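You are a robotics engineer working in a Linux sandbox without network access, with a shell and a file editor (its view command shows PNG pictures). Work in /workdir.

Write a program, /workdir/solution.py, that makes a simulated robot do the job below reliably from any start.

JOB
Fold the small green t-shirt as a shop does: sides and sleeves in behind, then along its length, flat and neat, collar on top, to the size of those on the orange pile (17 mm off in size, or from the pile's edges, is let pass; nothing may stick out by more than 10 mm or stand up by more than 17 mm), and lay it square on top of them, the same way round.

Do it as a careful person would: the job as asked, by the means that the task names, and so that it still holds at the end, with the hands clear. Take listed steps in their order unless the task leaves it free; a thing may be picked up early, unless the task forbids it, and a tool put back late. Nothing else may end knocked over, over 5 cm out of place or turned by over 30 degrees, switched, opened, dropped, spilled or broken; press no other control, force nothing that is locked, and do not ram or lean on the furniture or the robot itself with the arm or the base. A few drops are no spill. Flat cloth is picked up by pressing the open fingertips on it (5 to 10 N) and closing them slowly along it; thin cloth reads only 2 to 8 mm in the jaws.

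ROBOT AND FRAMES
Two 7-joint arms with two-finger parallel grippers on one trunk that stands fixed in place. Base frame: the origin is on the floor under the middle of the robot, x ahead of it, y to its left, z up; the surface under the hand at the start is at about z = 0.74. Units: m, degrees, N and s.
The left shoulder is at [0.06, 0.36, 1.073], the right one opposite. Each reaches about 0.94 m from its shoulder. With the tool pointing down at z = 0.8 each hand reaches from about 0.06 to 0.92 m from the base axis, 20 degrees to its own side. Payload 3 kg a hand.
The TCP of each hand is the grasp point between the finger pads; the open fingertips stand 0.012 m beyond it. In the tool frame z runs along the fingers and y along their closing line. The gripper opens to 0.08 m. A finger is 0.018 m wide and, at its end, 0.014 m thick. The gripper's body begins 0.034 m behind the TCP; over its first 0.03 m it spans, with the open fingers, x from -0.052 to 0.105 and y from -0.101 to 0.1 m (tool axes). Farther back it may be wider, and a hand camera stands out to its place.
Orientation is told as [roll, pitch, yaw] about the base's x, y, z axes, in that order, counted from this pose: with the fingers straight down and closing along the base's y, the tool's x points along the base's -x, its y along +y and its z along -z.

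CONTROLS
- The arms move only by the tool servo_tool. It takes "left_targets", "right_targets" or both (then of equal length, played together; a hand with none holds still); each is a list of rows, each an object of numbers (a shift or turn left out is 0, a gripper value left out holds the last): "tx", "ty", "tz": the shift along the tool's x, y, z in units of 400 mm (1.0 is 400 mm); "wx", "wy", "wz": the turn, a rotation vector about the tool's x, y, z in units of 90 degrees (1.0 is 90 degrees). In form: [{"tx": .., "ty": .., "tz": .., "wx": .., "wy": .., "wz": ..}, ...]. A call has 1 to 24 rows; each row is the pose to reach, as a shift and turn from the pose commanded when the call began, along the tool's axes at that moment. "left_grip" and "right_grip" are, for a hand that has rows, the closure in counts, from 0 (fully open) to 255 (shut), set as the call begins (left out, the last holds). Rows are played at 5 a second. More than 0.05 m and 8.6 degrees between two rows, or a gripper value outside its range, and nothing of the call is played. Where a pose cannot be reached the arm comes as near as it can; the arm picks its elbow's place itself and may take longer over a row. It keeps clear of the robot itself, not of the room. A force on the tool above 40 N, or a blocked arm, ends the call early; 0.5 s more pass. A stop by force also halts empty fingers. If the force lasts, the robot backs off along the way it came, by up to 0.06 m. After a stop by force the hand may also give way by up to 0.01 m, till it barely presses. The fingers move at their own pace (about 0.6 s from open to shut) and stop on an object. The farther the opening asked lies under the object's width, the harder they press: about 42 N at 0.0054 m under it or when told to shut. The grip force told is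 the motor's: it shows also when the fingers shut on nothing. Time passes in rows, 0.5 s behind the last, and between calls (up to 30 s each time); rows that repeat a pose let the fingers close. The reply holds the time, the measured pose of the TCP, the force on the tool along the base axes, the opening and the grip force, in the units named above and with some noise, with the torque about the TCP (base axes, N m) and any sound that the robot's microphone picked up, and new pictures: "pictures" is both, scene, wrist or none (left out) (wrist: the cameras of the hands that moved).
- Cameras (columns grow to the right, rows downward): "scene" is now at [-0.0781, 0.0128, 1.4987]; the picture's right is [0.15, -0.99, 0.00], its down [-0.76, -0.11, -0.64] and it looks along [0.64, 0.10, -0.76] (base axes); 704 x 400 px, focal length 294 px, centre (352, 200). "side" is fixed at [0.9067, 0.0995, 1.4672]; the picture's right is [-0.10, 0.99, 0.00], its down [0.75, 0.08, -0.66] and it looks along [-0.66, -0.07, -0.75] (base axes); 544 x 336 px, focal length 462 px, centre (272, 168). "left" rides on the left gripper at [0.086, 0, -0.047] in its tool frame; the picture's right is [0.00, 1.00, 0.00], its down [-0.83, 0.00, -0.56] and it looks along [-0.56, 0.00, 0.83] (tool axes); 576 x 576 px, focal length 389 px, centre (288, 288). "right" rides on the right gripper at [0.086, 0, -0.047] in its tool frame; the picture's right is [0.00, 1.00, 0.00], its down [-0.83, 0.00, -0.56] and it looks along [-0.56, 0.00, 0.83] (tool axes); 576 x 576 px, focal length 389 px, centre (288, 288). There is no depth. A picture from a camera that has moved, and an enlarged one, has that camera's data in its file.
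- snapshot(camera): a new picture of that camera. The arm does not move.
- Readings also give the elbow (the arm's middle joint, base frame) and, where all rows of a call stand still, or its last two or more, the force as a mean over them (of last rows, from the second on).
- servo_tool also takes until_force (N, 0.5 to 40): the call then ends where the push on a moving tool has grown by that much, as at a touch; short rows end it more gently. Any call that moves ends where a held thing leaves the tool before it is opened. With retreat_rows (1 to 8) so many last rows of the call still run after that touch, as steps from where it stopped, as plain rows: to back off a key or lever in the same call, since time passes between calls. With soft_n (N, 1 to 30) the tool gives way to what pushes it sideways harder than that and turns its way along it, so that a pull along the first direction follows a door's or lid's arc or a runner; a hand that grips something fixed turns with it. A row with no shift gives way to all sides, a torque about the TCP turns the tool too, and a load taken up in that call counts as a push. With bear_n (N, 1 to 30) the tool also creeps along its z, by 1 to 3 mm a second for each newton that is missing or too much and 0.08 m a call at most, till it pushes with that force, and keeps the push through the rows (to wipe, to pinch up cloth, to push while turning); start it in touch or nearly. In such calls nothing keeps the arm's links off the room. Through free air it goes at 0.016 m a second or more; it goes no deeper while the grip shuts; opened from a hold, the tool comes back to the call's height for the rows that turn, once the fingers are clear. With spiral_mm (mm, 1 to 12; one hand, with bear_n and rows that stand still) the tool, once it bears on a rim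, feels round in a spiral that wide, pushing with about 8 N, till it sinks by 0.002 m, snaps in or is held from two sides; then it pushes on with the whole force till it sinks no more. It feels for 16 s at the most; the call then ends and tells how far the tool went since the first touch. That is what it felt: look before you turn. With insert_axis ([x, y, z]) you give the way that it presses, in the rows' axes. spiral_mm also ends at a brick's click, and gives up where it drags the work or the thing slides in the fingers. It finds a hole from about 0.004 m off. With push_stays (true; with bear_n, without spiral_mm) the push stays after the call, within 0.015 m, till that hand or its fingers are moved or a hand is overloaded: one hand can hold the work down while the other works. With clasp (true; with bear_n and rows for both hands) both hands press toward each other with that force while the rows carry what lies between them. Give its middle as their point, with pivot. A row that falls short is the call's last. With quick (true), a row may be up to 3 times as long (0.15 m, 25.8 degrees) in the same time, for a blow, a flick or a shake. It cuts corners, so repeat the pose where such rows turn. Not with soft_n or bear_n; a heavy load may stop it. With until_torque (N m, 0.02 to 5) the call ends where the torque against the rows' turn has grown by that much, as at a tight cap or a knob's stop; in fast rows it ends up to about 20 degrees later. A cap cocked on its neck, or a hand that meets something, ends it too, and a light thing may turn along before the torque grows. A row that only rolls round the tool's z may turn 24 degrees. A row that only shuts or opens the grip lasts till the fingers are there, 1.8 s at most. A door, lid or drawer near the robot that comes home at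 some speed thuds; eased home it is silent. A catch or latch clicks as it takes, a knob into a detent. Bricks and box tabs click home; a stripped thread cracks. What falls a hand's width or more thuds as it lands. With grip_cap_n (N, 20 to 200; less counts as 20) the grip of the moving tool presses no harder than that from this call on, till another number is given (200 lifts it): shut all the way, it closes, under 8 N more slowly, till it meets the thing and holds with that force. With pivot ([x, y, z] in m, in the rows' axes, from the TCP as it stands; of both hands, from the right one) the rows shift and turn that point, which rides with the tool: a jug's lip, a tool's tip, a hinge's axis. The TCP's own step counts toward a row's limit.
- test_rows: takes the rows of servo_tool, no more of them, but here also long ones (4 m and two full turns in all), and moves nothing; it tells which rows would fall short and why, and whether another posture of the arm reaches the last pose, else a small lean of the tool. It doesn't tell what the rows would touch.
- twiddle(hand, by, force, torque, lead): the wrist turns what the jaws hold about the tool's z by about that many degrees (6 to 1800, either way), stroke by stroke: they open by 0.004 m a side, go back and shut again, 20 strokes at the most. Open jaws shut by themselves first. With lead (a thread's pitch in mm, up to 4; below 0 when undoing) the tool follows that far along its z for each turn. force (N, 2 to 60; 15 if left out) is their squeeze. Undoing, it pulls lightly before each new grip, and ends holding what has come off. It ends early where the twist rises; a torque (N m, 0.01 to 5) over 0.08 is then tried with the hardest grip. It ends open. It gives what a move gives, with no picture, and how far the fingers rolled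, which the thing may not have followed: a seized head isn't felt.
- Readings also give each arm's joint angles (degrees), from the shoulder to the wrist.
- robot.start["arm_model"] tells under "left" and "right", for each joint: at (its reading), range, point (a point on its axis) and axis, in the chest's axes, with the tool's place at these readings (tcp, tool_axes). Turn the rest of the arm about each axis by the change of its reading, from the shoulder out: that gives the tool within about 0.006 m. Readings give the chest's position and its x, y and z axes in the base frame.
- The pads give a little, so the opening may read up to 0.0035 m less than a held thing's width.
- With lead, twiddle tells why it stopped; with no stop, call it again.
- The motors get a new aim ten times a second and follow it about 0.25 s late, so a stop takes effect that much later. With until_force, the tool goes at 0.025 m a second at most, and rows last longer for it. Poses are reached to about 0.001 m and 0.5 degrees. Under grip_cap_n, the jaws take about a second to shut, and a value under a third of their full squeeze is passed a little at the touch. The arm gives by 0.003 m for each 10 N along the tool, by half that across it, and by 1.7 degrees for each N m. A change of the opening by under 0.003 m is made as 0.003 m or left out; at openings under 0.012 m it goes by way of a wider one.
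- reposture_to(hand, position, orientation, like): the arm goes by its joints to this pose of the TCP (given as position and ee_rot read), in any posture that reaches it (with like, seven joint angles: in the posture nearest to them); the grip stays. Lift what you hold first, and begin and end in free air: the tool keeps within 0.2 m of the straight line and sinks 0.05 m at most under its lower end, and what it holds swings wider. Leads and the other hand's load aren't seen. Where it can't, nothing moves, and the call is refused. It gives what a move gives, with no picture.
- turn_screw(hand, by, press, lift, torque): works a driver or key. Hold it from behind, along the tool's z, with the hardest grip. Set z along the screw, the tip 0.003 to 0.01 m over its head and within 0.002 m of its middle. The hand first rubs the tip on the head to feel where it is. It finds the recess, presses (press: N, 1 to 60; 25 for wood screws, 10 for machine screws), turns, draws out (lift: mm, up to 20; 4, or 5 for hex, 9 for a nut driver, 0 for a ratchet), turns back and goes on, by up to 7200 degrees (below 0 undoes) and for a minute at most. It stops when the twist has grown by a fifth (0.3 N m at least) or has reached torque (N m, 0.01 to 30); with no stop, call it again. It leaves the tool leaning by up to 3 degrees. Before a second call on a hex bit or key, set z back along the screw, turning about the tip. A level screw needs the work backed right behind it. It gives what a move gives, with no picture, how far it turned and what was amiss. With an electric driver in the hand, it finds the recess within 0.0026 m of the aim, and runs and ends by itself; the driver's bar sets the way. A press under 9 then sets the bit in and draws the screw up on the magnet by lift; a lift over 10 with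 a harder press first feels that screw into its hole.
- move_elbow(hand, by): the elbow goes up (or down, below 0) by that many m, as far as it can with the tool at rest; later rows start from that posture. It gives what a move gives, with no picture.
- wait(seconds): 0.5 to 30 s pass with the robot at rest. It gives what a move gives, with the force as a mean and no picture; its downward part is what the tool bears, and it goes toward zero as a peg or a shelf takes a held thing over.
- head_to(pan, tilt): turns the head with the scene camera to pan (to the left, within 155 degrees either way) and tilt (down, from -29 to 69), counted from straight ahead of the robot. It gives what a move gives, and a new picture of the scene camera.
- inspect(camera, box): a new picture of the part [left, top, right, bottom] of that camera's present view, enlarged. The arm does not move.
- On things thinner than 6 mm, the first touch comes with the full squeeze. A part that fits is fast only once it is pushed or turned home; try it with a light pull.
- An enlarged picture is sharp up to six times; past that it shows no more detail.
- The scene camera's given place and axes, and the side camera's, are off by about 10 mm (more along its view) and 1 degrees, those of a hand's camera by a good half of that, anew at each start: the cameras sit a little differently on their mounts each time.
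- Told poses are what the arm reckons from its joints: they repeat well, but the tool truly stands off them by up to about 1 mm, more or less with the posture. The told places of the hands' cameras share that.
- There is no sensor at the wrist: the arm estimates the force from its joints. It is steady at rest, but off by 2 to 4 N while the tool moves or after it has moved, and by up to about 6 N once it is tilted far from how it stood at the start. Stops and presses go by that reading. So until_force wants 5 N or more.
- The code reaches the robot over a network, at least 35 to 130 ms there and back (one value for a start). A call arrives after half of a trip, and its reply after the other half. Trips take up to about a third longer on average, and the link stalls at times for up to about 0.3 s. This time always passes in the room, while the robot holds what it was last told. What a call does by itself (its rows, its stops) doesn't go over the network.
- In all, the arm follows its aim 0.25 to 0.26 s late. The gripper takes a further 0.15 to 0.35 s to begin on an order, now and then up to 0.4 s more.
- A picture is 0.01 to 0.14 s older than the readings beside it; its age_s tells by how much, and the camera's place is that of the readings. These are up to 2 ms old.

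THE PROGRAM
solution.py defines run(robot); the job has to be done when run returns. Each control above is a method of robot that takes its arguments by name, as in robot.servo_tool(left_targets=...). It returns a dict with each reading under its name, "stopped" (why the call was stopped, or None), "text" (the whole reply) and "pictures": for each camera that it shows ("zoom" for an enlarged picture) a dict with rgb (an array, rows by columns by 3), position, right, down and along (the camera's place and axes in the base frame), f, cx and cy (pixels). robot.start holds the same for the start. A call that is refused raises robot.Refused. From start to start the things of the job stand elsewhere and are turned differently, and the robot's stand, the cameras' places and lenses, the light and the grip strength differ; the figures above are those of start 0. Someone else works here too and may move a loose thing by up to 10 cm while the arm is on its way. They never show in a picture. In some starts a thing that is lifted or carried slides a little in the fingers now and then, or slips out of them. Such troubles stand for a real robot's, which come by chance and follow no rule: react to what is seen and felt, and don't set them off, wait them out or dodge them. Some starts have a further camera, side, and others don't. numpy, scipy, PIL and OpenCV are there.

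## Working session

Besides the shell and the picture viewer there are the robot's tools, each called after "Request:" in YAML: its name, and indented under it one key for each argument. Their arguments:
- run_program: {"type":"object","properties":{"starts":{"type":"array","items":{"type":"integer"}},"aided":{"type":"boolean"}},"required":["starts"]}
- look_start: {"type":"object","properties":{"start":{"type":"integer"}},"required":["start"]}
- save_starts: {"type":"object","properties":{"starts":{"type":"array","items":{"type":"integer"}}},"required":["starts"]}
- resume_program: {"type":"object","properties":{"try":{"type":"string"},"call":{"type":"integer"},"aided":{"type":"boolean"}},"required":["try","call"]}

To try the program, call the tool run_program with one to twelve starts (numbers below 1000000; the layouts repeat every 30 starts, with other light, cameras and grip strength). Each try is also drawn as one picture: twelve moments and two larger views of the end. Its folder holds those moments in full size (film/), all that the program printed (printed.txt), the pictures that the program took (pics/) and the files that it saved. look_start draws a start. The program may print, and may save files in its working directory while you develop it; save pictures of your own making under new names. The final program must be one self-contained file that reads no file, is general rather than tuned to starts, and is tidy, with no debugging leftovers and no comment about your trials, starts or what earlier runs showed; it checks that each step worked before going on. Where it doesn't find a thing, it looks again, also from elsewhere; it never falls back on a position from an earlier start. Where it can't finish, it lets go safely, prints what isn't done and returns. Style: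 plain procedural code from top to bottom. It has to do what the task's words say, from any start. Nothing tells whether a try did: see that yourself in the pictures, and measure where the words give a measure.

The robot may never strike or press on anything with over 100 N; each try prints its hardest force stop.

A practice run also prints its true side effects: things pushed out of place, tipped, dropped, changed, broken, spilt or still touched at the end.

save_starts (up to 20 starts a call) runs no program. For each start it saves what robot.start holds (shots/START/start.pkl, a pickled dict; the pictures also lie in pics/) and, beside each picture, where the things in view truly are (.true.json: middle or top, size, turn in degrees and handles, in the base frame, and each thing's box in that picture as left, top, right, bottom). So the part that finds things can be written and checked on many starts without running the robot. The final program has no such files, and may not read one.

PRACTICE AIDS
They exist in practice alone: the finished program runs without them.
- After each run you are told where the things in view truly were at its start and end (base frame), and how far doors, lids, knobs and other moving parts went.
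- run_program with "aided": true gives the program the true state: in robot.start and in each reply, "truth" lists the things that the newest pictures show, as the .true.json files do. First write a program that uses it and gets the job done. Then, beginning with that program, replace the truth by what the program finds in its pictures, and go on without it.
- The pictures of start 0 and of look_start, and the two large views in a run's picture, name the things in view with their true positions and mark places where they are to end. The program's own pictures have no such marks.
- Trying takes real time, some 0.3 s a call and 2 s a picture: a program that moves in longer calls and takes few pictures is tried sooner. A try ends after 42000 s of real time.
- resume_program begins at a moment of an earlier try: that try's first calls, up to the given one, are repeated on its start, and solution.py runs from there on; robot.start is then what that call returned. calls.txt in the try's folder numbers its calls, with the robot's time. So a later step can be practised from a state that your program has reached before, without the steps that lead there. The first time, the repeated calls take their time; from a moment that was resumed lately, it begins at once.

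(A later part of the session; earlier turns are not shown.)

```bash
cd /workdir; cp -r src src_024; python tools/brief.py '024_*' pile_ | sed -E 's/[0-9]*:push/push/g; s/[0-9]+:packet \[[^]]*\] [-0-9.]* (\[[^]]*\]) \[\[[^]]*\],\[[^]]*\]\]/pk\1/g; s/ p[0-9]+(,[0-9]+)?//g; s/[0-9]+:None [^ ]*//; s/0\.//g' | cut -c1-1100; python tools/res.py '024_*' | sed -E 's/\) .*LAID/) LAID/'; python tools/lenfold.py '024_*' | cut -c9-
```

```text
120)  59:ends 43/70/89 73:shou 65/98/57F 85:hem 96/1.00/99 87:forced turn 103:None 76/92/77F 119:hem 97/97/84F 135:side 98/1.00/76 151:hem 98/98/85 158:brus 98/98/93 165:brus 94/98/90 191:strip [161,162,163,159,142] 427 [-998,60] pk[238,163] 204:faults [[6,6],[-10,-10]] [13,-19] [2,0,1] pk[237,164] pk[238,164] pk[245,177] 231:faults [[1,19],[-4,-1]] [20,-5] [1,6,1] 231:laid [20,6]
121)  61:ends 71/98/57 73:hem 94/93/90 100:strip [155,159,161,159,155] 431 [-1.,0] pk[214,167] 113:faults [[-4,-4],[-8,-8]] [-9,-17] [2,8,5] pk[216,169] push right 90 [630,-240] 6.268 0 pk[215,168] pk[233,187] 152:faults [[-2,14],[-2,7]] [12,5] [8,6,1] 152:laid [14,8] push right -90 [643,-334] -1.352 13
123)  63:ends 53/68/92 77:shou 74/94/61F 89:hem 89/96/88 111:strip [180,174,166,158,147] 441 [-999,37] pk[219,182] 124:faults [[-1,-1],[0,0]] [-2,1] [6,1,2] pk[219,184] push right 90 [505,-313] -14.14 0 pk[220,184] pk[228,184] 161:faults [[1,7],[9,-6]] [8,4] [3,9,1] 161:laid [9,9] push right -90 [484,-384] -2880 10
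124)  63:ends 48/62/85 77:shou 77/1.00/77F 89:hem 90/98/91 96:brus 95/98/96 120:strip [156,164,166,174,171] 444 [-1000,-29] pk[229,181] 139:faults [[3,3],[-2,-2]] [6,-3] [1,1,1] pk[229,184] pk[229,183] pk[238,189] 176:faults [[5,14],[-1,5]] [19,4] [5,4,2] 176:laid [19,5]
126)  65:ends 46/60/92 77:shou 63/88/57 89:hem 83/90/84 101:hem 92/96/83 108:brus 98/97/91 115:brus 98/97/97 117:forced turn 135:None 78/99/68F 147:hem 97/93/84F 167:side 81/98/76 179:hem 96/1.00/82 186:brus 96/99/82 193:brus 93/99/82 216:strip [163,164,168,170,161] 441 [-1000,30] pk[213,174] 231:faults [[-5,-5],[-5,-5]] [-10,-10] [1,8,1] pk[215,175] push right 90 [679,-244] 22.18 0 pk[215,175] pk[222,192] 271:faults [[-5,4],[3,4]] [-1,8] [3,8,3] 271:laid [8,8] push right -90 [714,-466] -1530 17
127)  63:ends 70/97/57 75:hem 97/97/87 82:brus 97/97/95 107:strip [161,160,162,160,152] 441 [-1000,-25] pk[222,172] 120:faults [[0,0],[-7,-7]] [0,-14] [2,4,2] pk[221,178] push right 90 [574,-335] 13.07 0 pk[221,178] pk[234,185] 159:faults [[1,10],[4,-2]] [10,2] [4,11,2] 159:laid [10,11] push right -90 [600,-431] 11.31 10
131)  61:ends 52/66/94 73:shou 57/84/59 85:hem 84/99/99 97:hem 89/1.00/85 104:brus 98/1.00/83 !104 Spreading the shirt: a sleeve lies out of reach. 111:None 98/1.00/83 113:forced turn 127:None 70/99/70F 139:hem 95/98/89F 157:side 77/91/64 169:hem 92/86/83 176:brus 91/85/92 !176 Spreading the shirt: a sleeve lies out of reach. 183:None 91/84/92 208:strip [156,160,165,165,152] 436 [-999,-40] pk[215,173] 223:faults [[-4,-4],[-6,-6]] [-9,-12] [1,3,2] pk[214,176] pk[214,175] pk[223,209] 258:faults [[-12,11],[11,13]] [0,24] [20,8,3] 258:laid [24,20]
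134)  61:ends 43/75/87 !79 Starting afresh: the green shirt is not to be seen.
136)  65:ends 51/68/93 79:shou 76/95/64F 91:hem 64/76/83 105:shou 70/97/52F 117:hem 94/98/85 124:brus 97/97/90 131:brus 98/98/96 160:strip [165,167,166,166,157] 437 [-998,57] pk[226,179] 173:faults [[2,2],[-2,-2]] [3,-5] [2,5,1] pk[226,180] push right 90 [510,-348] -2.35 0 pk[226,179] pk[240,191] 208:faults [[-2,19],[13,-4]] [16,9] [3,10,1] 208:laid [19,10] push right -90 [501,-468] -16.3 15
139)  61:ends 49/68/97 75:shou 57/96/54 87:hem 84/96/92 99:hem 89/92/87 106:brus 91/90/85 113:brus 90/87/92 139:strip [165,168,170,170,154] 432 [-999,35] pk[224,178] 152:faults [[0,0],[-3,-3]] [0,-7] [5,3,2] pk[224,178] push right 90 [698,-180] 11.1 6 pk[225,178] pk[236,181] 189:faults [[-,13],[2,-6]] [13,-4] [4,2,1] 189:laid [13,4] push right -90 [736,-347] -13.05 5
143)  65:ends 53/68/97 79:shou 70/97/70F 93:hem 87/98/89 109:hem 95/99/87 118:brus 95/99/94 125:brus 96/99/92 149:strip [158,162,167,165,149] 434 [-998,64] pk[233,182] 164:faults [[6,6],[0,0]] [12,0] [2,1,4] pk[235,183] pk[236,183] pk[242,194] 195:faults [[2,19],[1,13]] [21,14] [3,7,1] 195:laid [21,7]
146)  63:ends 38/82/66 75:hem 69/97/73F 100:ends 40/73/69F 109:ends 26/53/63F 132:ends 41/65/75 157:ends 37/68/81 169:shou 70/99/55 181:hem 96/99/88F 196:side 85/95/72 208:hem 96/97/82 215:brus 93/98/80 !215 Spreading the shirt: a sleeve lies out of reach. 222:None 92/98/80 246:strip [162,163,166,160,126] 433 [-1000,-19] pk[216,176] 259:faults [[-3,-3],[-4,-4]] [-6,-8] [6,5,3] pk[215,176] push right 90 [702,-91] -2.483  pk[216,175] pk[223,181] 300:faults [[-3,4],[-2,-1]] [1,-3] [4,10,4] 300:laid [4,10] push left -90 [715,-234] -4.212 27
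120) LAID 231:227x167 z35 [[-112, -76], [121, -80], [114, 94], [-108, 86]]
121) LAID 152:205x163 z34 [[-99, -76], [112, -64], [95, 97], [-104, 88]]
123) LAID 161:201x169 z37 [[-100, -86], [88, -100], [107, 71], [-106, 81]]
124) LAID 176:214x166 z37 [[-110, -82], [105, -87], [105, 80], [-110, 85]]
126) LAID 271:200x165 z34 [[-95, -76], [91, -90], [115, 74], [-99, 88]]
127) LAID 159:215x158 z41 [[-109, -81], [98, -81], [113, 76], [-111, 79]]
131) LAID 258:199x172 z36 [[-92, -83], [103, -98], [114, 76], [-88, 87]]
134) 
136) LAID 208:216x171 z30 [[-101, -82], [115, -87], [118, 82], [-97, 91]]
139) LAID 189:217x165 z36 [[-108, -85], [112, -88], [104, 79], [-111, 79]]
143) LAID 195:218x161 z41 [[-101, -83], [117, -53], [103, 105], [-113, 80]]
146) LAID 300:206x164 z41 [[-96, -82], [112, -74], [102, 91], [-102, 81]]
120 lines [84, 73, 87, 81] x 815 hem0 [416 424] pinch [412 403] ['0.0027', '0.0046'] end [102 103] | collar 11 hem [51 62] fold [243 233]
121 lines [85, 74, 90, 68] x 807 hem0 [427 418] pinch [412 418] ['0.0034', '0.0037'] end [91 91] | collar 22 hem [ 7 30] fold [214 214]
123 lines [84, 72, 73, 73] x 832 hem0 [424 422] pinch [418 423] ['0.0031', '0.0035'] end [79 81] | collar 18 hem [33 29] fold [222 224]
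124 lines [85, 74, 84, 76] x 841 hem0 [426 430] pinch [420 422] ['0.0036', '0.0044'] end [122 123] | collar 59 hem [37 36] fold [231 226]
126 lines [85, 74, 77, 75] x 833 hem0 [430 409] pinch [412 418] ['0.0048', '0.0037'] end [81 81] | collar 28 hem [2 7] fold [207 213]
127 lines [86, 75, 73, 59] x 813 hem0 [431 425] pinch [416 424] ['0.0034', '0.0034'] end [84 84] | collar 18 hem [35 33] fold [224 226]
131 lines [85, 74, 83, 70] x 843 hem0 [409 422] pinch [414 417] ['0.0064', '0.0064'] end [133 133] | collar 67 hem [10  6] fold [221 204]
136 lines [85, 74, 90, 69] x 815 hem0 [420 418] pinch [419 413] ['0.004', '0.0046'] end [83 84] | collar 16 hem [42 40] fold [228 226]
139 lines [85, 74, 99, 77] x 874 hem0 [421 418] pinch [410 411] ['0.0044', '0.0055'] end [104 104] | collar 31 hem [31 32] fold [223 223]
143 lines [84, 73, 85, 87] x 851 hem0 [420 417] pinch [417 407] ['0.0022', '0.0035'] end [140 141] | collar 68 hem [14 59] fold [234 218]
146 lines [85, 74, 90, 82] x 854 hem0 [405 412] pinch [409 408] ['0.0036', '0.0036'] end [172 172] | collar 111 hem [10 17] fold [214 211]
```

```bash
cd /workdir && python tools/laid.py /tmp/l.png '024_*' 310 6 strip,first,laid
```

```text
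(no output)
```

View /tmp/l.png

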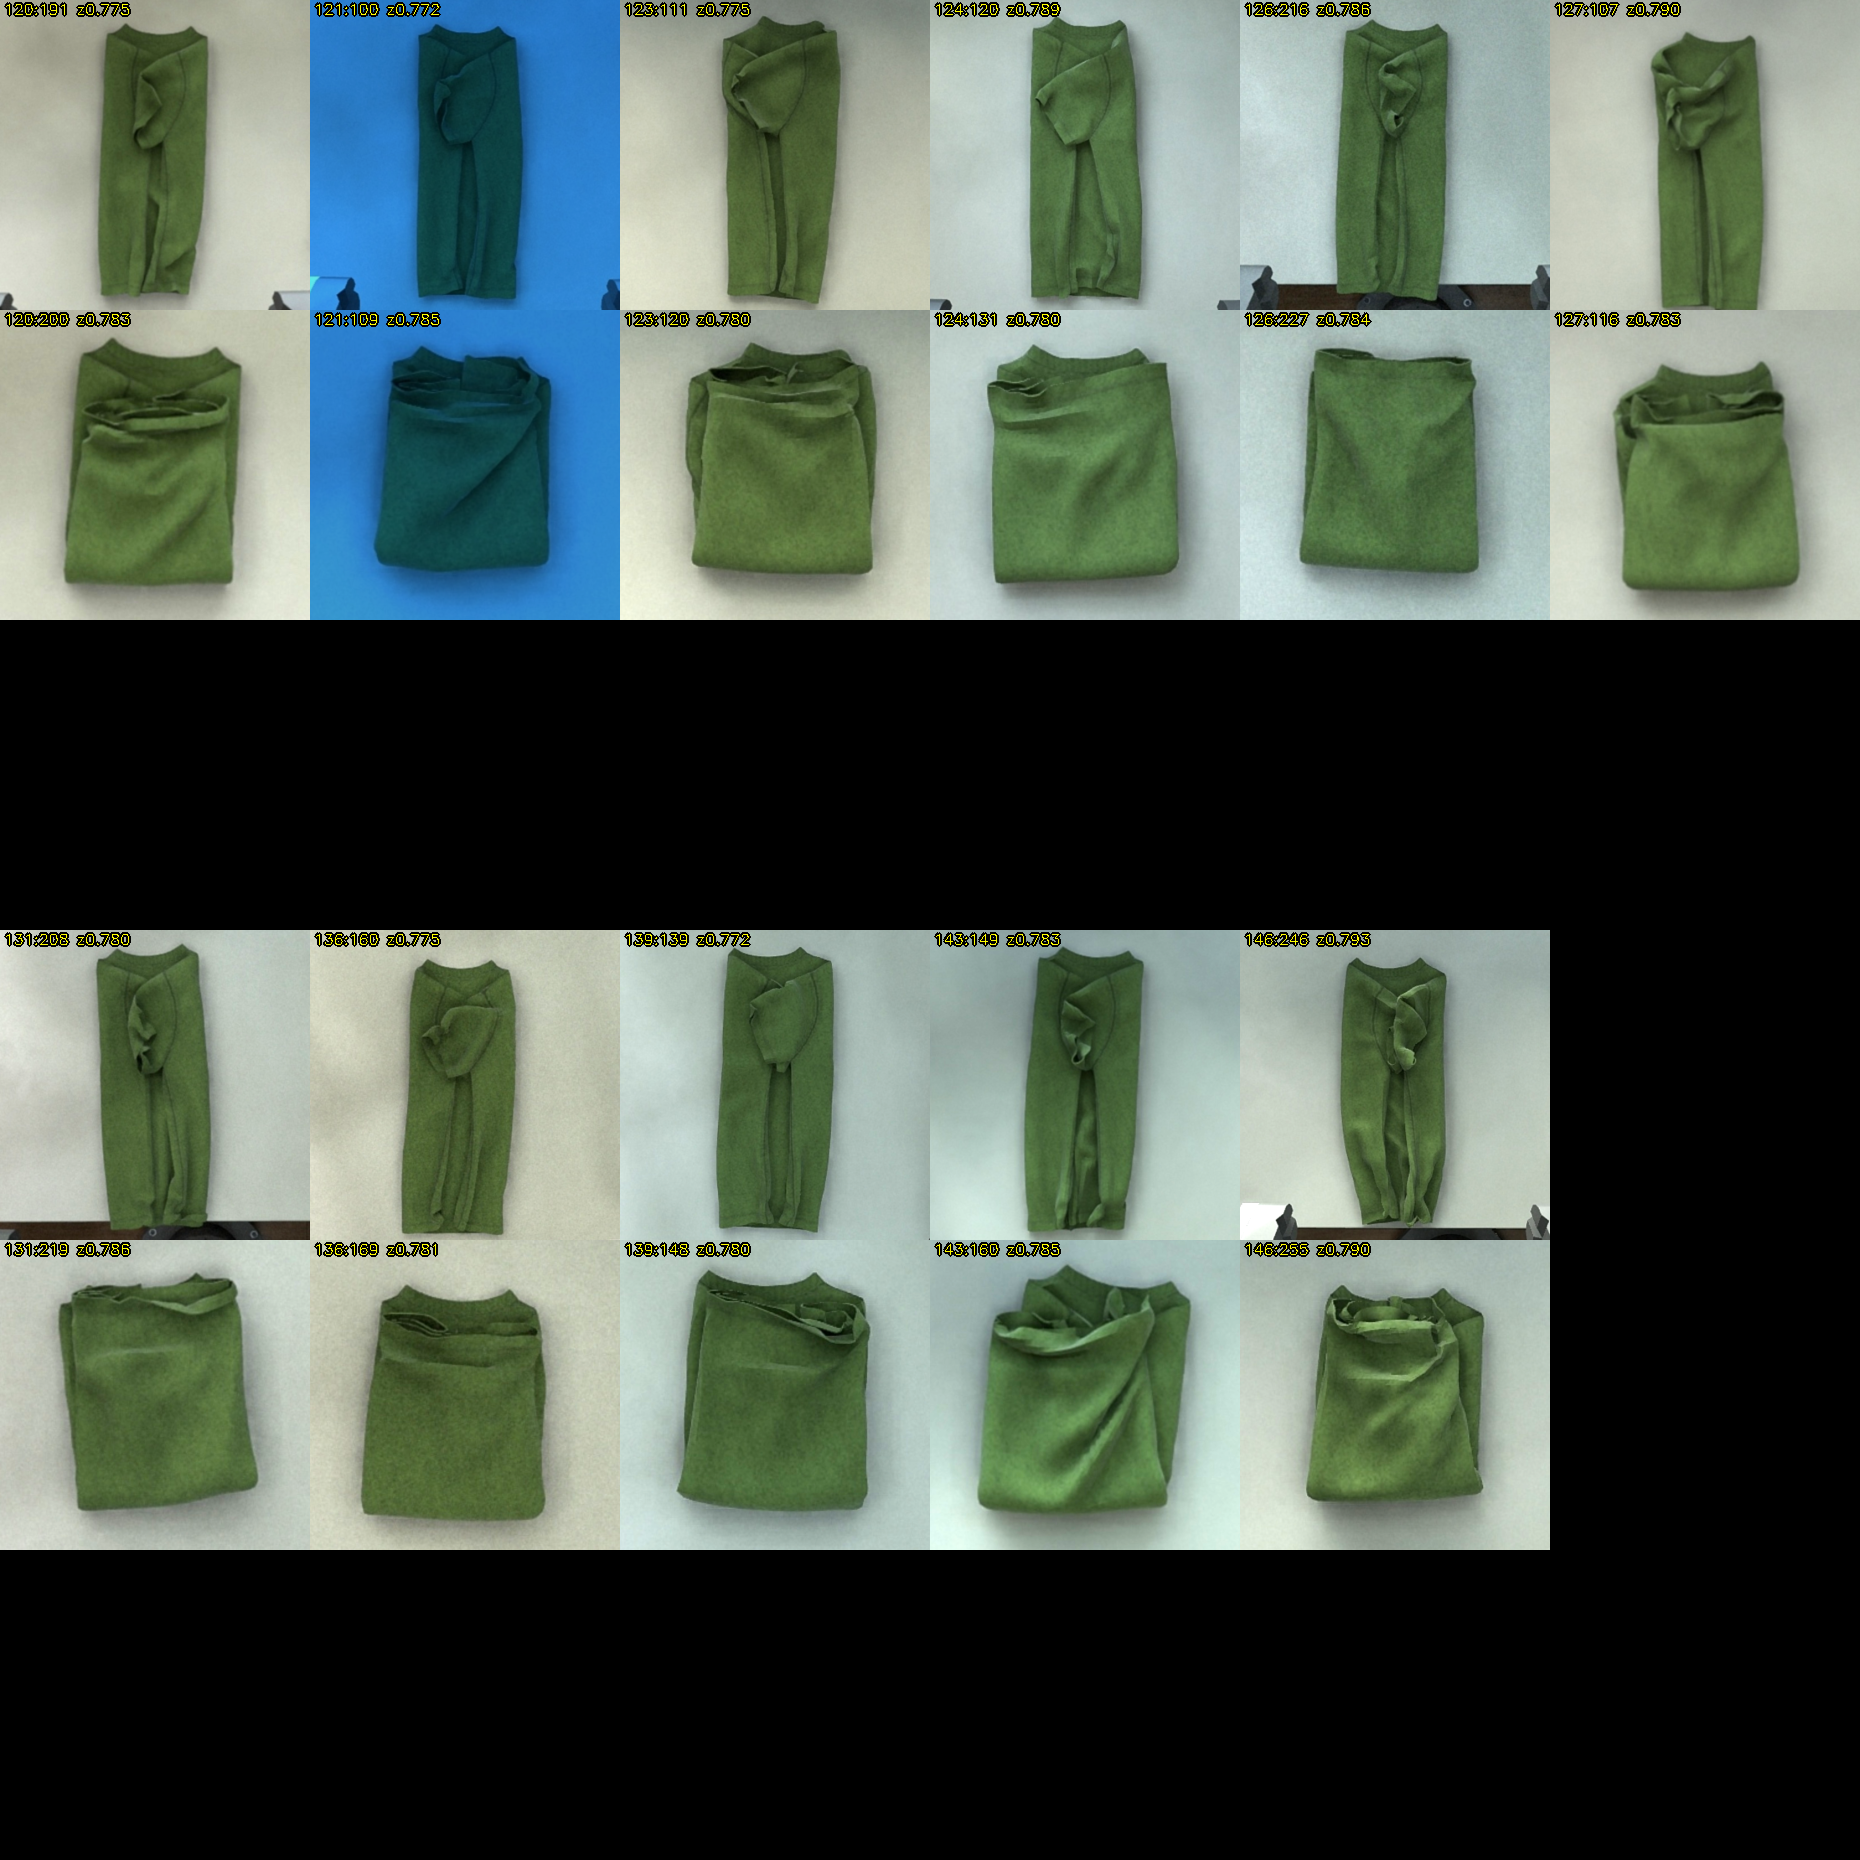

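```bash
cd /workdir && ls && wc -l src/*.py && cat src/p1_head.py src/p2*.py
```

```text
build.sh
dev
pics
runs
shots
solution.py
src
src_020
src_024
start0
tools
view
   94 src/p1_head.py
  187 src/p2_move.py
  181 src/p3_see.py
   66 src/p4_fit.py
  127 src/p5_grip.py
  213 src/p6_spread.py
  112 src/p7_fold.py
  154 src/p8_pile.py
   55 src/p9_main.py
 1189 total
"""Fold the green t-shirt as a shop does and lay it on the orange pile.

The shirt is spread out face down, its sides and sleeves are folded in and its hem is folded up.
Both hands then take the packet by its fold and lay it, front up, on the pile. A pile that the left
hand cannot reach is slid nearer for that and slid back afterwards.

A pose is [x, y, z, yaw, lean x, lean y]; the lean tells where the fingers point, in degrees from
straight down. Places on the shirt are (u, v): u across it, v from the collar towards the hem.
"""
import cv2
import numpy as np
from scipy.ndimage import gaussian_filter1d, map_coordinates
from scipy.optimize import least_squares
from scipy.spatial import cKDTree
from scipy.spatial.transform import Rotation

HANDS = ("left", "right")
SIDE = {"left": 1, "right": -1}
OTHER = {"left": "right", "right": "left"}
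SHOULDER = {hand: np.array([0.06, 0.36 * SIDE[hand], 1.073]) for hand in HANDS}
PARK = {hand: np.array([0.40, 0.52 * SIDE[hand], 1.05, -60 * SIDE[hand], 0, 0]) for hand in HANDS}
PARK_JOINTS = [-25, -29, 0, 151, 0, 58, -85]
FINGERS_DOWN = np.diag([-1.0, 1.0, -1.0])
WRIST_NEAR, WRIST_FAR = 0.275, 0.685        # how far from its shoulder a wrist can be
CAMERA = np.array([0.086, 0.0, -0.047])     # a hand camera's place in the tool frame
CAMERA_LEAN = 34.0
BODY_CORNERS = np.array([[x, s * y, -0.034] for s in (1, -1)
                         for x, y in ((-0.052, 0.02), (-0.032, 0.1), (0.032, 0.1), (0.105, 0.02))])
HAND_BALLS = np.array([[0, y, -0.066, 0.035] for y in (-0.07, -0.035, 0, 0.035, 0.07)]
                      + [[0.086, 0, -0.05, 0.025], [-0.035, 0, -0.05, 0.02],
                         [0, 0, -0.13, 0.048], [0, 0, -0.2, 0.05], [0, 0, -0.27, 0.05]])

TABLE = 0.74
TOUCH = TABLE + 0.012                       # the TCP's height with the fingertips on the table
PILE_HEIGHT = 0.042
PILE_RIM = 0.003                            # the pile's rounded rim, which does not show from above
MAP_ORIGIN, MAP_SHAPE, CELL = np.array([0.1, -0.75]), (1100, 1500), 0.001

# One half of the flat shirt's outline, from the middle of the collar to the middle of the hem.
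HALF_OUTLINE = np.array([[0, 0.013], [0.027, 0.009], [0.049, 0], [0.060, 0.012], [0.132, 0.043],
                         [0.245, 0.106], [0.196, 0.189], [0.158, 0.179], [0.153, 0.427], [0, 0.427]])
HALF_WIDTH, LENGTH = HALF_OUTLINE[-2]

WIDTH_GAIN = 0.014                          # the packet spreads by this much when it is turned over
TAPER = 0.022                               # the hem end is folded this much narrower, to hide it under the front
FOLD_ALLOWANCE = (0.037, 0.042)             # cloth taken up by a side fold and its pinch, at the sleeve and at the hem
LENGTH_ALLOWANCE = 0.042
RELEASE_INSET = 0.037

world = {}


class Setback(Exception):
    """A step did not work; the hands let go and the job is taken up from what is seen."""


class FellShort(Setback):
    """A hand did not get to where it was sent."""


class Missed(Setback):
    """A pinch caught too little, and the cloth still lies as it did."""


# ---------------------------------------------------------------- plane geometry

def unit(vector):
    return np.asarray(vector, float) / max(np.linalg.norm(vector), 1e-9)


def heading(vector):
    return np.degrees(np.arctan2(vector[1], vector[0]))


def toward(degrees):
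    return np.array([np.cos(np.radians(degrees)), np.sin(np.radians(degrees))])


def left_of(vector):
    return np.array([-vector[1], vector[0]])


def wrap(degrees, middle=0.0):
    return (degrees - middle + 180) % 360 - 180 + middle


def as_complex(points):
    return points[..., 0] + 1j * points[..., 1]


def as_points(numbers):
    return np.stack([np.real(numbers), np.imag(numbers)], axis=-1)


# ---------------------------------------------------------------- moving the hands

def make_pose(place, z, yaw, lean=(0, 0)):
    return np.array([place[0], place[1], z, yaw, lean[0], lean[1]], float)


def lean_rotation(lean):
    return Rotation.from_rotvec([lean[1], -lean[0], 0], degrees=True).as_matrix()


def tool_axes(pose):
    cos, sin = toward(pose[3])
    return lean_rotation(pose[4:]) @ np.array([[cos, -sin, 0], [sin, cos, 0], [0, 0, 1]]) @ FINGERS_DOWN


def pose_of(hand):
    reading = world["reading"]
    turn = Rotation.from_euler("xyz", reading[hand + "_ee_rot"], degrees=True).as_matrix()
    fingers = -turn[:, 2]
    lean = unit(fingers[:2]) * np.degrees(np.arccos(np.clip(-fingers[2], -1, 1)))
    yaw = heading((lean_rotation(lean).T @ turn)[:, 0])
    return np.array([*reading[hand + "_position"], wrap(yaw, world["yaw"][hand]), *lean])


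def shifted(pose, shift=(0, 0), up=0.0):
    return pose + [shift[0], shift[1], up, 0, 0, 0]


def wrist_of(hand, pose):
    fingers = tool_axes(pose)[:, 2]
    flange = pose[:3] - 0.207 * fingers
    home = SHOULDER[hand] - flange
    return flange + 0.088 * unit(home - (home @ fingers) * fingers)


def reaches(hand, pose, farthest=WRIST_FAR):
    return WRIST_NEAR < np.linalg.norm(wrist_of(hand, pose) - SHOULDER[hand]) < farthest


def leaned(hand, pose):
    """The pose with the least added lean that brings it into reach."""
    outward = pose[:2] - SHOULDER[hand][:2]
    way = unit(outward) if np.linalg.norm(outward) > 0.5 else np.array([-1.0, 0.0])
    for degrees in range(0, 76, 2):
        tried = pose + [0, 0, 0, 0, *(way * degrees)]
        if reaches(hand, tried):
            break
    return tried


def headroom(pose):
    """How far the gripper's body and camera stay above the table and the pile."""
    corners = pose[:3] + BODY_CORNERS @ tool_axes(pose).T
    floor = TABLE
    if world["pile"]:
        floor = floor + PILE_HEIGHT * (outside_pile(corners[:, :2]) < 0)
    return (corners[:, 2] - floor).min()


def arm_balls(hand, pose):
    """Balls (x, y, z, radius) that stand for the hand and the forearm."""
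    wrist = wrist_of(hand, pose)
    line = wrist - SHOULDER[hand]
    span = np.linalg.norm(line)
    along = (0.327 ** 2 - 0.393 ** 2 + span ** 2) / (2 * span)
    upward = unit([0, 0, 1] - line * line[2] / span ** 2)
    elbow = SHOULDER[hand] + line * along / span + upward * np.sqrt(max(0.327 ** 2 - along ** 2, 0))
    forearm = np.c_[np.linspace(wrist, elbow, 6), np.full(6, 0.05)]
    return np.vstack([np.c_[pose[:3] + HAND_BALLS[:, :3] @ tool_axes(pose).T, HAND_BALLS[:, 3]], forearm])


def gap_between(poses, balls=None):
    left, right = (arm_balls(hand, poses[hand] if hand in poses else pose_of(hand))[:balls] for hand in HANDS)
    apart = np.linalg.norm(left[:, None, :3] - right[None, :, :3], axis=2)
    return (apart - left[:, None, 3] - right[None, :, 3]).min()


def steps_along(paths, step, turn):
    """Cuts the hands' paths into steps that are played together."""
    paths = {hand: np.vstack([pose_of(hand), path]) for hand, path in paths.items()}
    steps = []
    for leg in range(len(next(iter(paths.values()))) - 1):
        changes = [path[leg + 1] - path[leg] for path in paths.values()]
        count = int(max(max(np.linalg.norm(c[:3]) / step, np.linalg.norm(c[3:]) / turn) for c in changes)) + 1
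        for part in np.arange(1, count + 1) / count:
            steps.append({hand: path[leg] + part * (path[leg + 1] - path[leg]) for hand, path in paths.items()})
    return steps


def rows_for(start, poses):
    axes = tool_axes(start)
    return [dict(zip(("tx", "ty", "tz", "wx", "wy", "wz"), np.r_[
        axes.T @ (pose[:3] - start[:3]) / 0.4, Rotation.from_matrix(axes.T @ tool_axes(pose)).as_rotvec(degrees=True) / 90].tolist()))
        for pose in poses]


def move(paths, step=0.04, turn=8.0, hold=0, opening=None, **options):
    """Plays a pose or a list of poses for each hand named, and checks that the hands got there."""
    steps = steps_along(paths, step, turn)
    steps += steps[-1:] * hold
    least_gap = min(0.0, gap_between({}, len(HAND_BALLS)) - 0.005)
    least_room = min(0.002, *(headroom(pose_of(hand)) - 0.002 for hand in paths))
    for poses in steps:
        if gap_between(poses, len(HAND_BALLS)) < least_gap:
            raise Setback("the hands would meet")
        if min(headroom(pose) for pose in poses.values()) < least_room:
            raise Setback("a hand would strike the table or the pile")
    feeling = "until_force" in options or "bear_n" in options
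    if opening is not None:
        options.update({hand + "_grip": int(round(255 * (1 - opening / 0.08))) for hand in paths})
    start = {hand: pose_of(hand) for hand in paths}
    for first in range(0, len(steps), 24):
        batch = steps[first:first + 24]
        for hand in paths:
            options[hand + "_targets"] = rows_for(start[hand], [poses[hand] for poses in batch])
        try:
            reply = world["reading"] = world["robot"].servo_tool(**options)
        except world["robot"].Refused as refusal:
            raise Setback(f"a move was refused: {refusal}")
        for hand in paths:
            world["yaw"][hand] = min(batch, key=lambda poses: np.linalg.norm(
                np.r_[poses[hand][:3] - pose_of(hand)[:3], 0.1 * (tool_axes(poses[hand]) - tool_axes(pose_of(hand))).ravel()]))[hand][3]
        if reply["stopped"] and "until_force" in options:
            break
        if reply["stopped"]:
            raise Setback(f"a move was stopped: {reply['stopped']}")
        start = batch[-1]
        if not feeling and any(np.linalg.norm(pose_of(h)[:3] - start[h][:3]) > 0.02 for h in paths):
            raise FellShort("a hand fell short of its place")
    return reply


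def stay(hands, **options):
    return move({hand: pose_of(hand) for hand in hands}, **options)


def free_paths(goals):
    """Paths through free air that keep the arms apart."""
    least_gap = min(0.03, gap_between({}) - 0.005, gap_between(goals) - 0.005)
    for spread in (0.0, 0.08, 0.16, 0.24):
        paths = {}
        for hand, goal in goals.items():
            ends = [shifted(pose, (0, spread * SIDE[hand]), max(0.0, 0.88 - pose[2])) for pose in (pose_of(hand), goal)]
            paths[hand] = [leaned(hand, pose) for pose in np.linspace(*ends, 3)] + [goal]
        if all(gap_between(poses) > least_gap for poses in steps_along(paths, 0.05, 10)):
            break
    return paths


def travel(goals, opening=0.08):
    """Takes empty hands to their goals, if need be by way of their parking places; a hand with no goal is parked."""
    goals = {hand: goals.get(hand, PARK[hand]) for hand in HANDS}
    try:
        move(free_paths(goals), step=0.08, turn=18, opening=opening, quick=True)
    except FellShort:
        park()
        move(free_paths(goals), opening=opening)


def park(hands=HANDS):
    """Parks the hands, nearer one first, and sets the elbows upright."""
    for hand in sorted(hands, key=lambda hand: pose_of(hand)[0]):
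        try:
            move({hand: free_paths({hand: PARK[hand]})[hand]}, step=0.08, turn=18, opening=0.08, quick=True)
        except FellShort:
            pass
        try:
            world["reading"] = world["robot"].reposture_to(
                hand=hand, position=PARK[hand][:3].tolist(), orientation=[0, 0, PARK[hand][3]], like=PARK_JOINTS)
            world["yaw"][hand] = PARK[hand][3]
        except world["robot"].Refused as refusal:
            print(f"The {hand} elbow stays as it is: {refusal}")


def elbow_swing(hand):
    return abs(world["reading"][hand + "_joint angles"][2])


def all_in_reach(paths):
    rows = {}
    for hand, path in paths.items():
        here = pose_of(hand)
        half_turned = make_pose(here, here[2], (here[3] + path[0][3]) / 2, here[4:])
        rows[hand + "_targets"] = rows_for(here, [half_turned] + path)
    return "every row is in reach" in world["robot"].test_rows(**rows)["text"]
```

```bash
cd /workdir && cat src/p3*.py src/p4*.py
```

```text
# ---------------------------------------------------------------- seeing

def camera_frame(picture, mount):
    """The camera's place and axes, corrected for how it sits on its mount."""
    axes = np.array([picture["right"], picture["down"], picture["along"]]).T
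    return picture["position"] + axes @ mount[:3], axes @ Rotation.from_rotvec(mount[3:]).as_matrix()


def to_pixels(picture, places, z):
    origin, axes = camera_frame(picture, picture["mount"])
    seen = (places - origin[:2]) @ axes[:2] + (z - origin[2]) * axes[2]
    return seen[..., :2] / np.maximum(seen[..., 2:], 1e-3) * picture["f"] + [picture["cx"] - 0.5, picture["cy"] - 0.5]


def to_places(picture, pixels, z, mount):
    origin, axes = camera_frame(picture, mount)
    rays = np.c_[(pixels - [picture["cx"] - 0.5, picture["cy"] - 0.5]) / picture["f"], np.ones(len(pixels))] @ axes.T
    return origin[:2] + rays[:, :2] * (z - origin[2]) / rays[:, 2:]


def in_clear_view(pixels):
    """Which pixels lie in a hand camera's picture and not behind its open fingers."""
    across, down = np.abs(pixels[..., 0] - 288), pixels[..., 1]
    return (across < 284) & (down > 3) & (down < 572) & ((down < 375) | (across < 135))


def photograph(hand):
    return dict(world["robot"].snapshot(camera=hand)["pictures"][hand], mount=world["mount"][hand])


def viewpoint(hand, place, height):
    """The pose that holds a hand's camera over a place, looking straight down."""
    pose = make_pose(place, TABLE + height, -180 * SIDE[hand], (CAMERA_LEAN, 0))
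    pose[:3] -= tool_axes(pose) @ CAMERA + [0.07 * height, 0, 0]
    while not reaches(hand, pose) and np.linalg.norm(pose[:2] - SHOULDER[hand][:2]) > 0.5:
        pose[:2] -= 0.01 * unit(pose[:2] - SHOULDER[hand][:2])
    return leaned(hand, pose)


def look_down(hand, place, height=0.52):
    if elbow_swing(hand) > 45:
        park()
    travel({hand: viewpoint(hand, place, height)})
    if elbow_swing(OTHER[hand]) > 20:
        park([OTHER[hand]])
    return photograph(hand)


def colour_map(picture, z):
    """Masks of the table as seen from above, for things at height z: seen, green, yellow and orange."""
    places = MAP_ORIGIN + np.moveaxis(np.indices(MAP_SHAPE), 0, -1) * CELL
    pixels = to_pixels(picture, places, z).astype(np.float32)
    image = cv2.remap(cv2.GaussianBlur(picture["rgb"], (0, 0), 0.7), pixels, None, cv2.INTER_LINEAR).astype(np.float32)
    depth = places[..., 0] - table_edge(places[..., 1])
    seen = in_clear_view(pixels) & (depth > -0.03) & (depth < 0.68)
    table = image[seen & (depth > 0.02) & (np.abs(places[..., 1]) < 0.5)][::17]
    brightness = table.min(axis=1)
    white = np.median(table[brightness >= np.percentile(brightness, 70)], axis=0)
    red, green, blue = np.moveaxis(image / white + 0.03, -1, 0)
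    return {"seen": seen,
            "green": seen & (green > 1.07 * red) & (green > 1.2 * blue),
            "yellow": seen & (green > 2.0 * blue) & (green > 0.74 * red) & (red > 0.93 * green) & (red > 0.45),
            "orange": seen & (red > 1.35 * green) & (red > 2.0 * blue) & (red > 0.55) & (depth > 0.01) & (places[..., 1] < 0.3)}


def even_points(outline, spacing=0.003):
    """A closed outline as evenly spaced points that run anticlockwise, with their outward normals."""
    if cv2.contourArea(outline.astype(np.float32), oriented=True) < 0:
        outline = outline[::-1]
    ring = as_complex(np.vstack([outline, outline[:1]]))
    run = np.r_[0, np.cumsum(np.abs(np.diff(ring)))]
    points = np.interp(np.arange(0, run[-1], spacing), run, ring)
    chords = np.roll(points, -2) - np.roll(points, 2)
    return as_points(points), as_points(-1j * chords / np.maximum(np.abs(chords), 1e-9))


def biggest_patch(mask, seen):
    """The outline, area and middle of a mask's biggest patch, or None."""
    mask = cv2.morphologyEx(mask.astype(np.uint8), cv2.MORPH_OPEN, np.ones((3, 3), np.uint8))
    mask = cv2.morphologyEx(mask, cv2.MORPH_CLOSE, np.ones((5, 5), np.uint8))
    contour = max(cv2.findContours(mask, cv2.RETR_EXTERNAL, cv2.CHAIN_APPROX_NONE)[0], key=cv2.contourArea, default=None)
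    if contour is None or cv2.contourArea(contour) * CELL ** 2 < 0.004:
        return None
    filled = cv2.drawContours(np.zeros_like(mask), [contour], 0, 1, -1)
    outline = MAP_ORIGIN + gaussian_filter1d(contour[:, 0, ::-1].astype(float), 2, axis=0, mode="wrap") * CELL
    points, normals = even_points(outline)
    return {"points": points, "normals": normals, "mask": filled > 0, "area": filled.sum() * CELL ** 2,
            "middle": MAP_ORIGIN + np.argwhere(filled).mean(axis=0) * CELL,
            "whole": not (cv2.dilate(filled, np.ones((7, 7), np.uint8)) > seen).any()}


def shirt_in(picture, z):
    colours = colour_map(picture, z)
    shirt = biggest_patch(colours["green"] | colours["yellow"], colours["seen"])
    if shirt:
        shirt["front_up"] = (colours["yellow"] & shirt["mask"]).sum() * CELL ** 2 > 0.0002
    return shirt


def table_edge(y):
    return world["edge"][0] + world["edge"][1] * y


def edge_profiles(picture, offsets):
    """The steepness of the brightness on lines across the table's near edge, and the pixels on those lines."""
    ys = np.arange(-0.42, 0.42, 0.01)[:, None]
    pixels = to_pixels(picture, np.stack(np.broadcast_arrays(table_edge(ys) + offsets, ys), axis=-1), TABLE)
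    grey = map_coordinates(picture["rgb"].min(axis=2).astype(float), [pixels[..., 1], pixels[..., 0]], order=1, mode="nearest")
    return gaussian_filter1d(grey, 4, axis=1, order=1) * in_clear_view(pixels), pixels


def edge_ends(picture):
    """Two pixels far apart on the table's near edge, or None if it does not show well."""
    steepness, pixels = edge_profiles(picture, np.arange(-0.04, 0.04, 0.0005))
    clear = steepness.max(axis=1) > max(1.5, 0.45 * steepness.max())
    found = pixels[np.arange(len(pixels)), steepness.argmax(axis=1)][clear]
    if len(found) < 12:
        return None
    line = cv2.fitLine(found.astype(np.float32), cv2.DIST_L1, 0, 0.01, 0.01).ravel()
    found = found[np.abs((found - line[2:]) @ left_of(line[:2])) < 1.2]
    if len(found) < 12:
        return None
    line = cv2.fitLine(found.astype(np.float32), cv2.DIST_L2, 0, 0.01, 0.01).ravel()
    return line[2:] + np.outer((found[[0, -1]] - line[2:]) @ line[:2], line[:2])


def view_edge(hand, x, z, yaw, lean):
    y = 0.36 - np.sqrt(max(0.46 ** 2 - (x - 0.06) ** 2, 0.15 ** 2))
    yaw *= SIDE[hand]
    travel({hand: leaned(hand, make_pose((x, y * SIDE[hand]), z, yaw, -lean * toward(yaw)))})
    return photograph(hand)


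def find_table_edge():
    offsets = np.arange(0.17, 0.7, 0.001)
    for hand, x in ((hand, x) for hand in HANDS for x in (0.55, 0.45, 0.65)):
        world["edge"] = (0.0, 0.0)
        picture = view_edge(hand, x, 1.15, 0, 30)
        world["edge"] = (offsets[np.clip(edge_profiles(picture, offsets)[0], -4, 4).sum(axis=0).argmax()], 0.0)
        if edge_ends(picture) is not None:
            return
    raise Setback("the table's edge is not to be seen")


def calibrate(hand):
    """Works out from several views of the table's near edge where that runs and how a hand's camera sits on its mount."""
    pictures = [view_edge(hand, world["edge"][0] + ahead, z, yaw, lean) for ahead, z, yaw, lean in (
        (0.2, 1.15, 0, 30), (0.08, 0.95, 0, 34), (0.10, 1.1, -50, 20), (0.22, 1.1, -90, 20), (0.05, 1.1, -130, 20),
        (0.08, 0.93, -180, 10), (0.28, 1.1, -180, 15))]
    views = [(picture, ends) for picture in pictures if (ends := edge_ends(picture)) is not None]
    if not views:
        raise Setback("the table's edge is not to be seen")

    def misfits(guess):
        places = np.vstack([to_places(picture, ends, TABLE, guess[:6]) for picture, ends in views])
        return np.r_[(places[:, 0] - guess[6] - guess[7] * places[:, 1]) / 0.0006, guess[:3] / 0.006, guess[3:6] / 0.012]

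    best = least_squares(misfits, np.r_[np.zeros(6), world["edge"]], loss="soft_l1", f_scale=2.0, x_scale=0.01).x
    world["mount"][hand], world["edge"] = best[:6], best[6:]
    trace("survey", hand, len(views), best, np.abs(misfits(best)[:-6]).max())


def search(what, recognise, guess, height):
    """Looks for a thing from above, where it is expected and then elsewhere, until it is seen whole and from close to plumb."""
    for place in [guess] + [(x, y) for x in (0.55, 0.8) for y in (-0.3, 0.3)]:
        for _ in range(3):
            found = recognise(look_down("left" if place[1] > 0 else "right", place, height))
            if not found:
                break
            if found["whole"] and np.linalg.norm(found["middle"] - place) < 0.1:
                return found
            place = found["middle"]
        if found:
            return found
    raise Setback(f"the {what} is not to be seen")


def find_shirt(guess, z=TABLE + 0.005, height=0.52):
    return search("green shirt", lambda picture: shirt_in(picture, z), guess, height)


# ---------------------------------------------------------------- reading the shirt's outline

def shirt_model():
    return even_points(np.vstack([HALF_OUTLINE, HALF_OUTLINE[-2:0:-1] * [-1, 1]]))


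def matches(shirt, model, normals, turn, shift, within):
    """For model points placed by a turn and a shift: the nearest outline points and which of them fit."""
    distance, nearest = cKDTree(shirt["points"]).query(as_points(turn * model + shift))
    aligned = np.real(as_complex(shirt["normals"])[nearest] * np.conj(turn * normals)) > 0.8
    return nearest, aligned * np.exp(-0.5 * (distance / within) ** 4)


def fit_outline(shirt, weight):
    """Lays the flat shirt's outline on the seen one so that the weighted parts fit best.

    Gives the collar's place, the u and v axes, how well each model point fits and the weighted mean of that.
    """
    model, normals = (as_complex(part) for part in shirt_model())
    seen = as_complex(shirt["points"])
    used = np.flatnonzero(weight)
    at_model, at_seen = (grid.ravel() for grid in np.meshgrid(used[::4], np.arange(0, len(seen), 2)))
    around = np.array([[-20], [-10], [0], [10], [20]])
    ours, theirs = model[(at_model + around) % len(model)], seen[(at_seen + around) % len(seen)]
    turn = ((theirs - theirs.mean(0)) * np.conj(ours - ours.mean(0))).sum(0)
    turn /= np.maximum(np.abs(turn), 1e-12)
    shift = theirs.mean(0) - turn * ours.mean(0)
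    alike = np.argsort(np.abs(turn * ours + shift - theirs).max(0))[:4000]
    turn, shift, few = turn[alike, None], shift[alike, None], used[::4]
    scores = matches(shirt, model[few], normals[few], turn, shift, 0.012)[1] @ weight[few]
    fits = []
    for best in np.argsort(-scores)[:25]:
        t, s = turn[best, 0], shift[best, 0]
        for within in (0.015, 0.012, 0.01, 0.01, 0.008, 0.008):
            nearest, fit = matches(shirt, model, normals, t, s, within)
            share = fit * weight / max(fit @ weight, 1e-9)
            t = np.exp(1j * np.angle(share @ ((seen[nearest] - share @ seen[nearest]) * np.conj(model - share @ model))))
            s = share @ seen[nearest] - t * (share @ model)
        fit = matches(shirt, model, normals, t, s, 0.009)[1]
        fits.append({"collar": as_points(s), "u": as_points(t), "v": as_points(1j * t), "fit": fit,
                     "score": fit @ weight / weight.sum()})
    return max(fits, key=lambda found: found["score"])


def read_outline(shirt):
    """Fits the whole shirt, its hem end and its collar end to the seen outline."""
    u, v = np.abs(shirt_model()[0]).T
    body = 1.0 * ((u < 0.135) | (v > 0.2))
    hem = (v > LENGTH - 0.08) * np.where(u > 0.11, 1.0, 0.5)
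    top = (v < 0.2) * np.where(u < 0.075, 2.5, np.where(u < 0.135, 1.0, 0.3))
    return fit_outline(shirt, body), fit_outline(shirt, hem), fit_outline(shirt, top)


def on_shirt(frame, u, v):
    return frame["collar"] + u * frame["u"] + v * frame["v"]


def edge_from(patch, place, way, lane=0.008, reach=0.05):
    """How far it is from a place to the outline, going one way along a narrow lane."""
    ahead, aside = (patch["points"] - place) @ way, (patch["points"] - place) @ left_of(way)
    met = (np.abs(aside) < lane) & (np.abs(ahead) < reach) & (patch["normals"] @ way > 0)
    if not met.any():
        raise Setback("an edge of the shirt is not where it was expected")
    return np.median(ahead[met])
```

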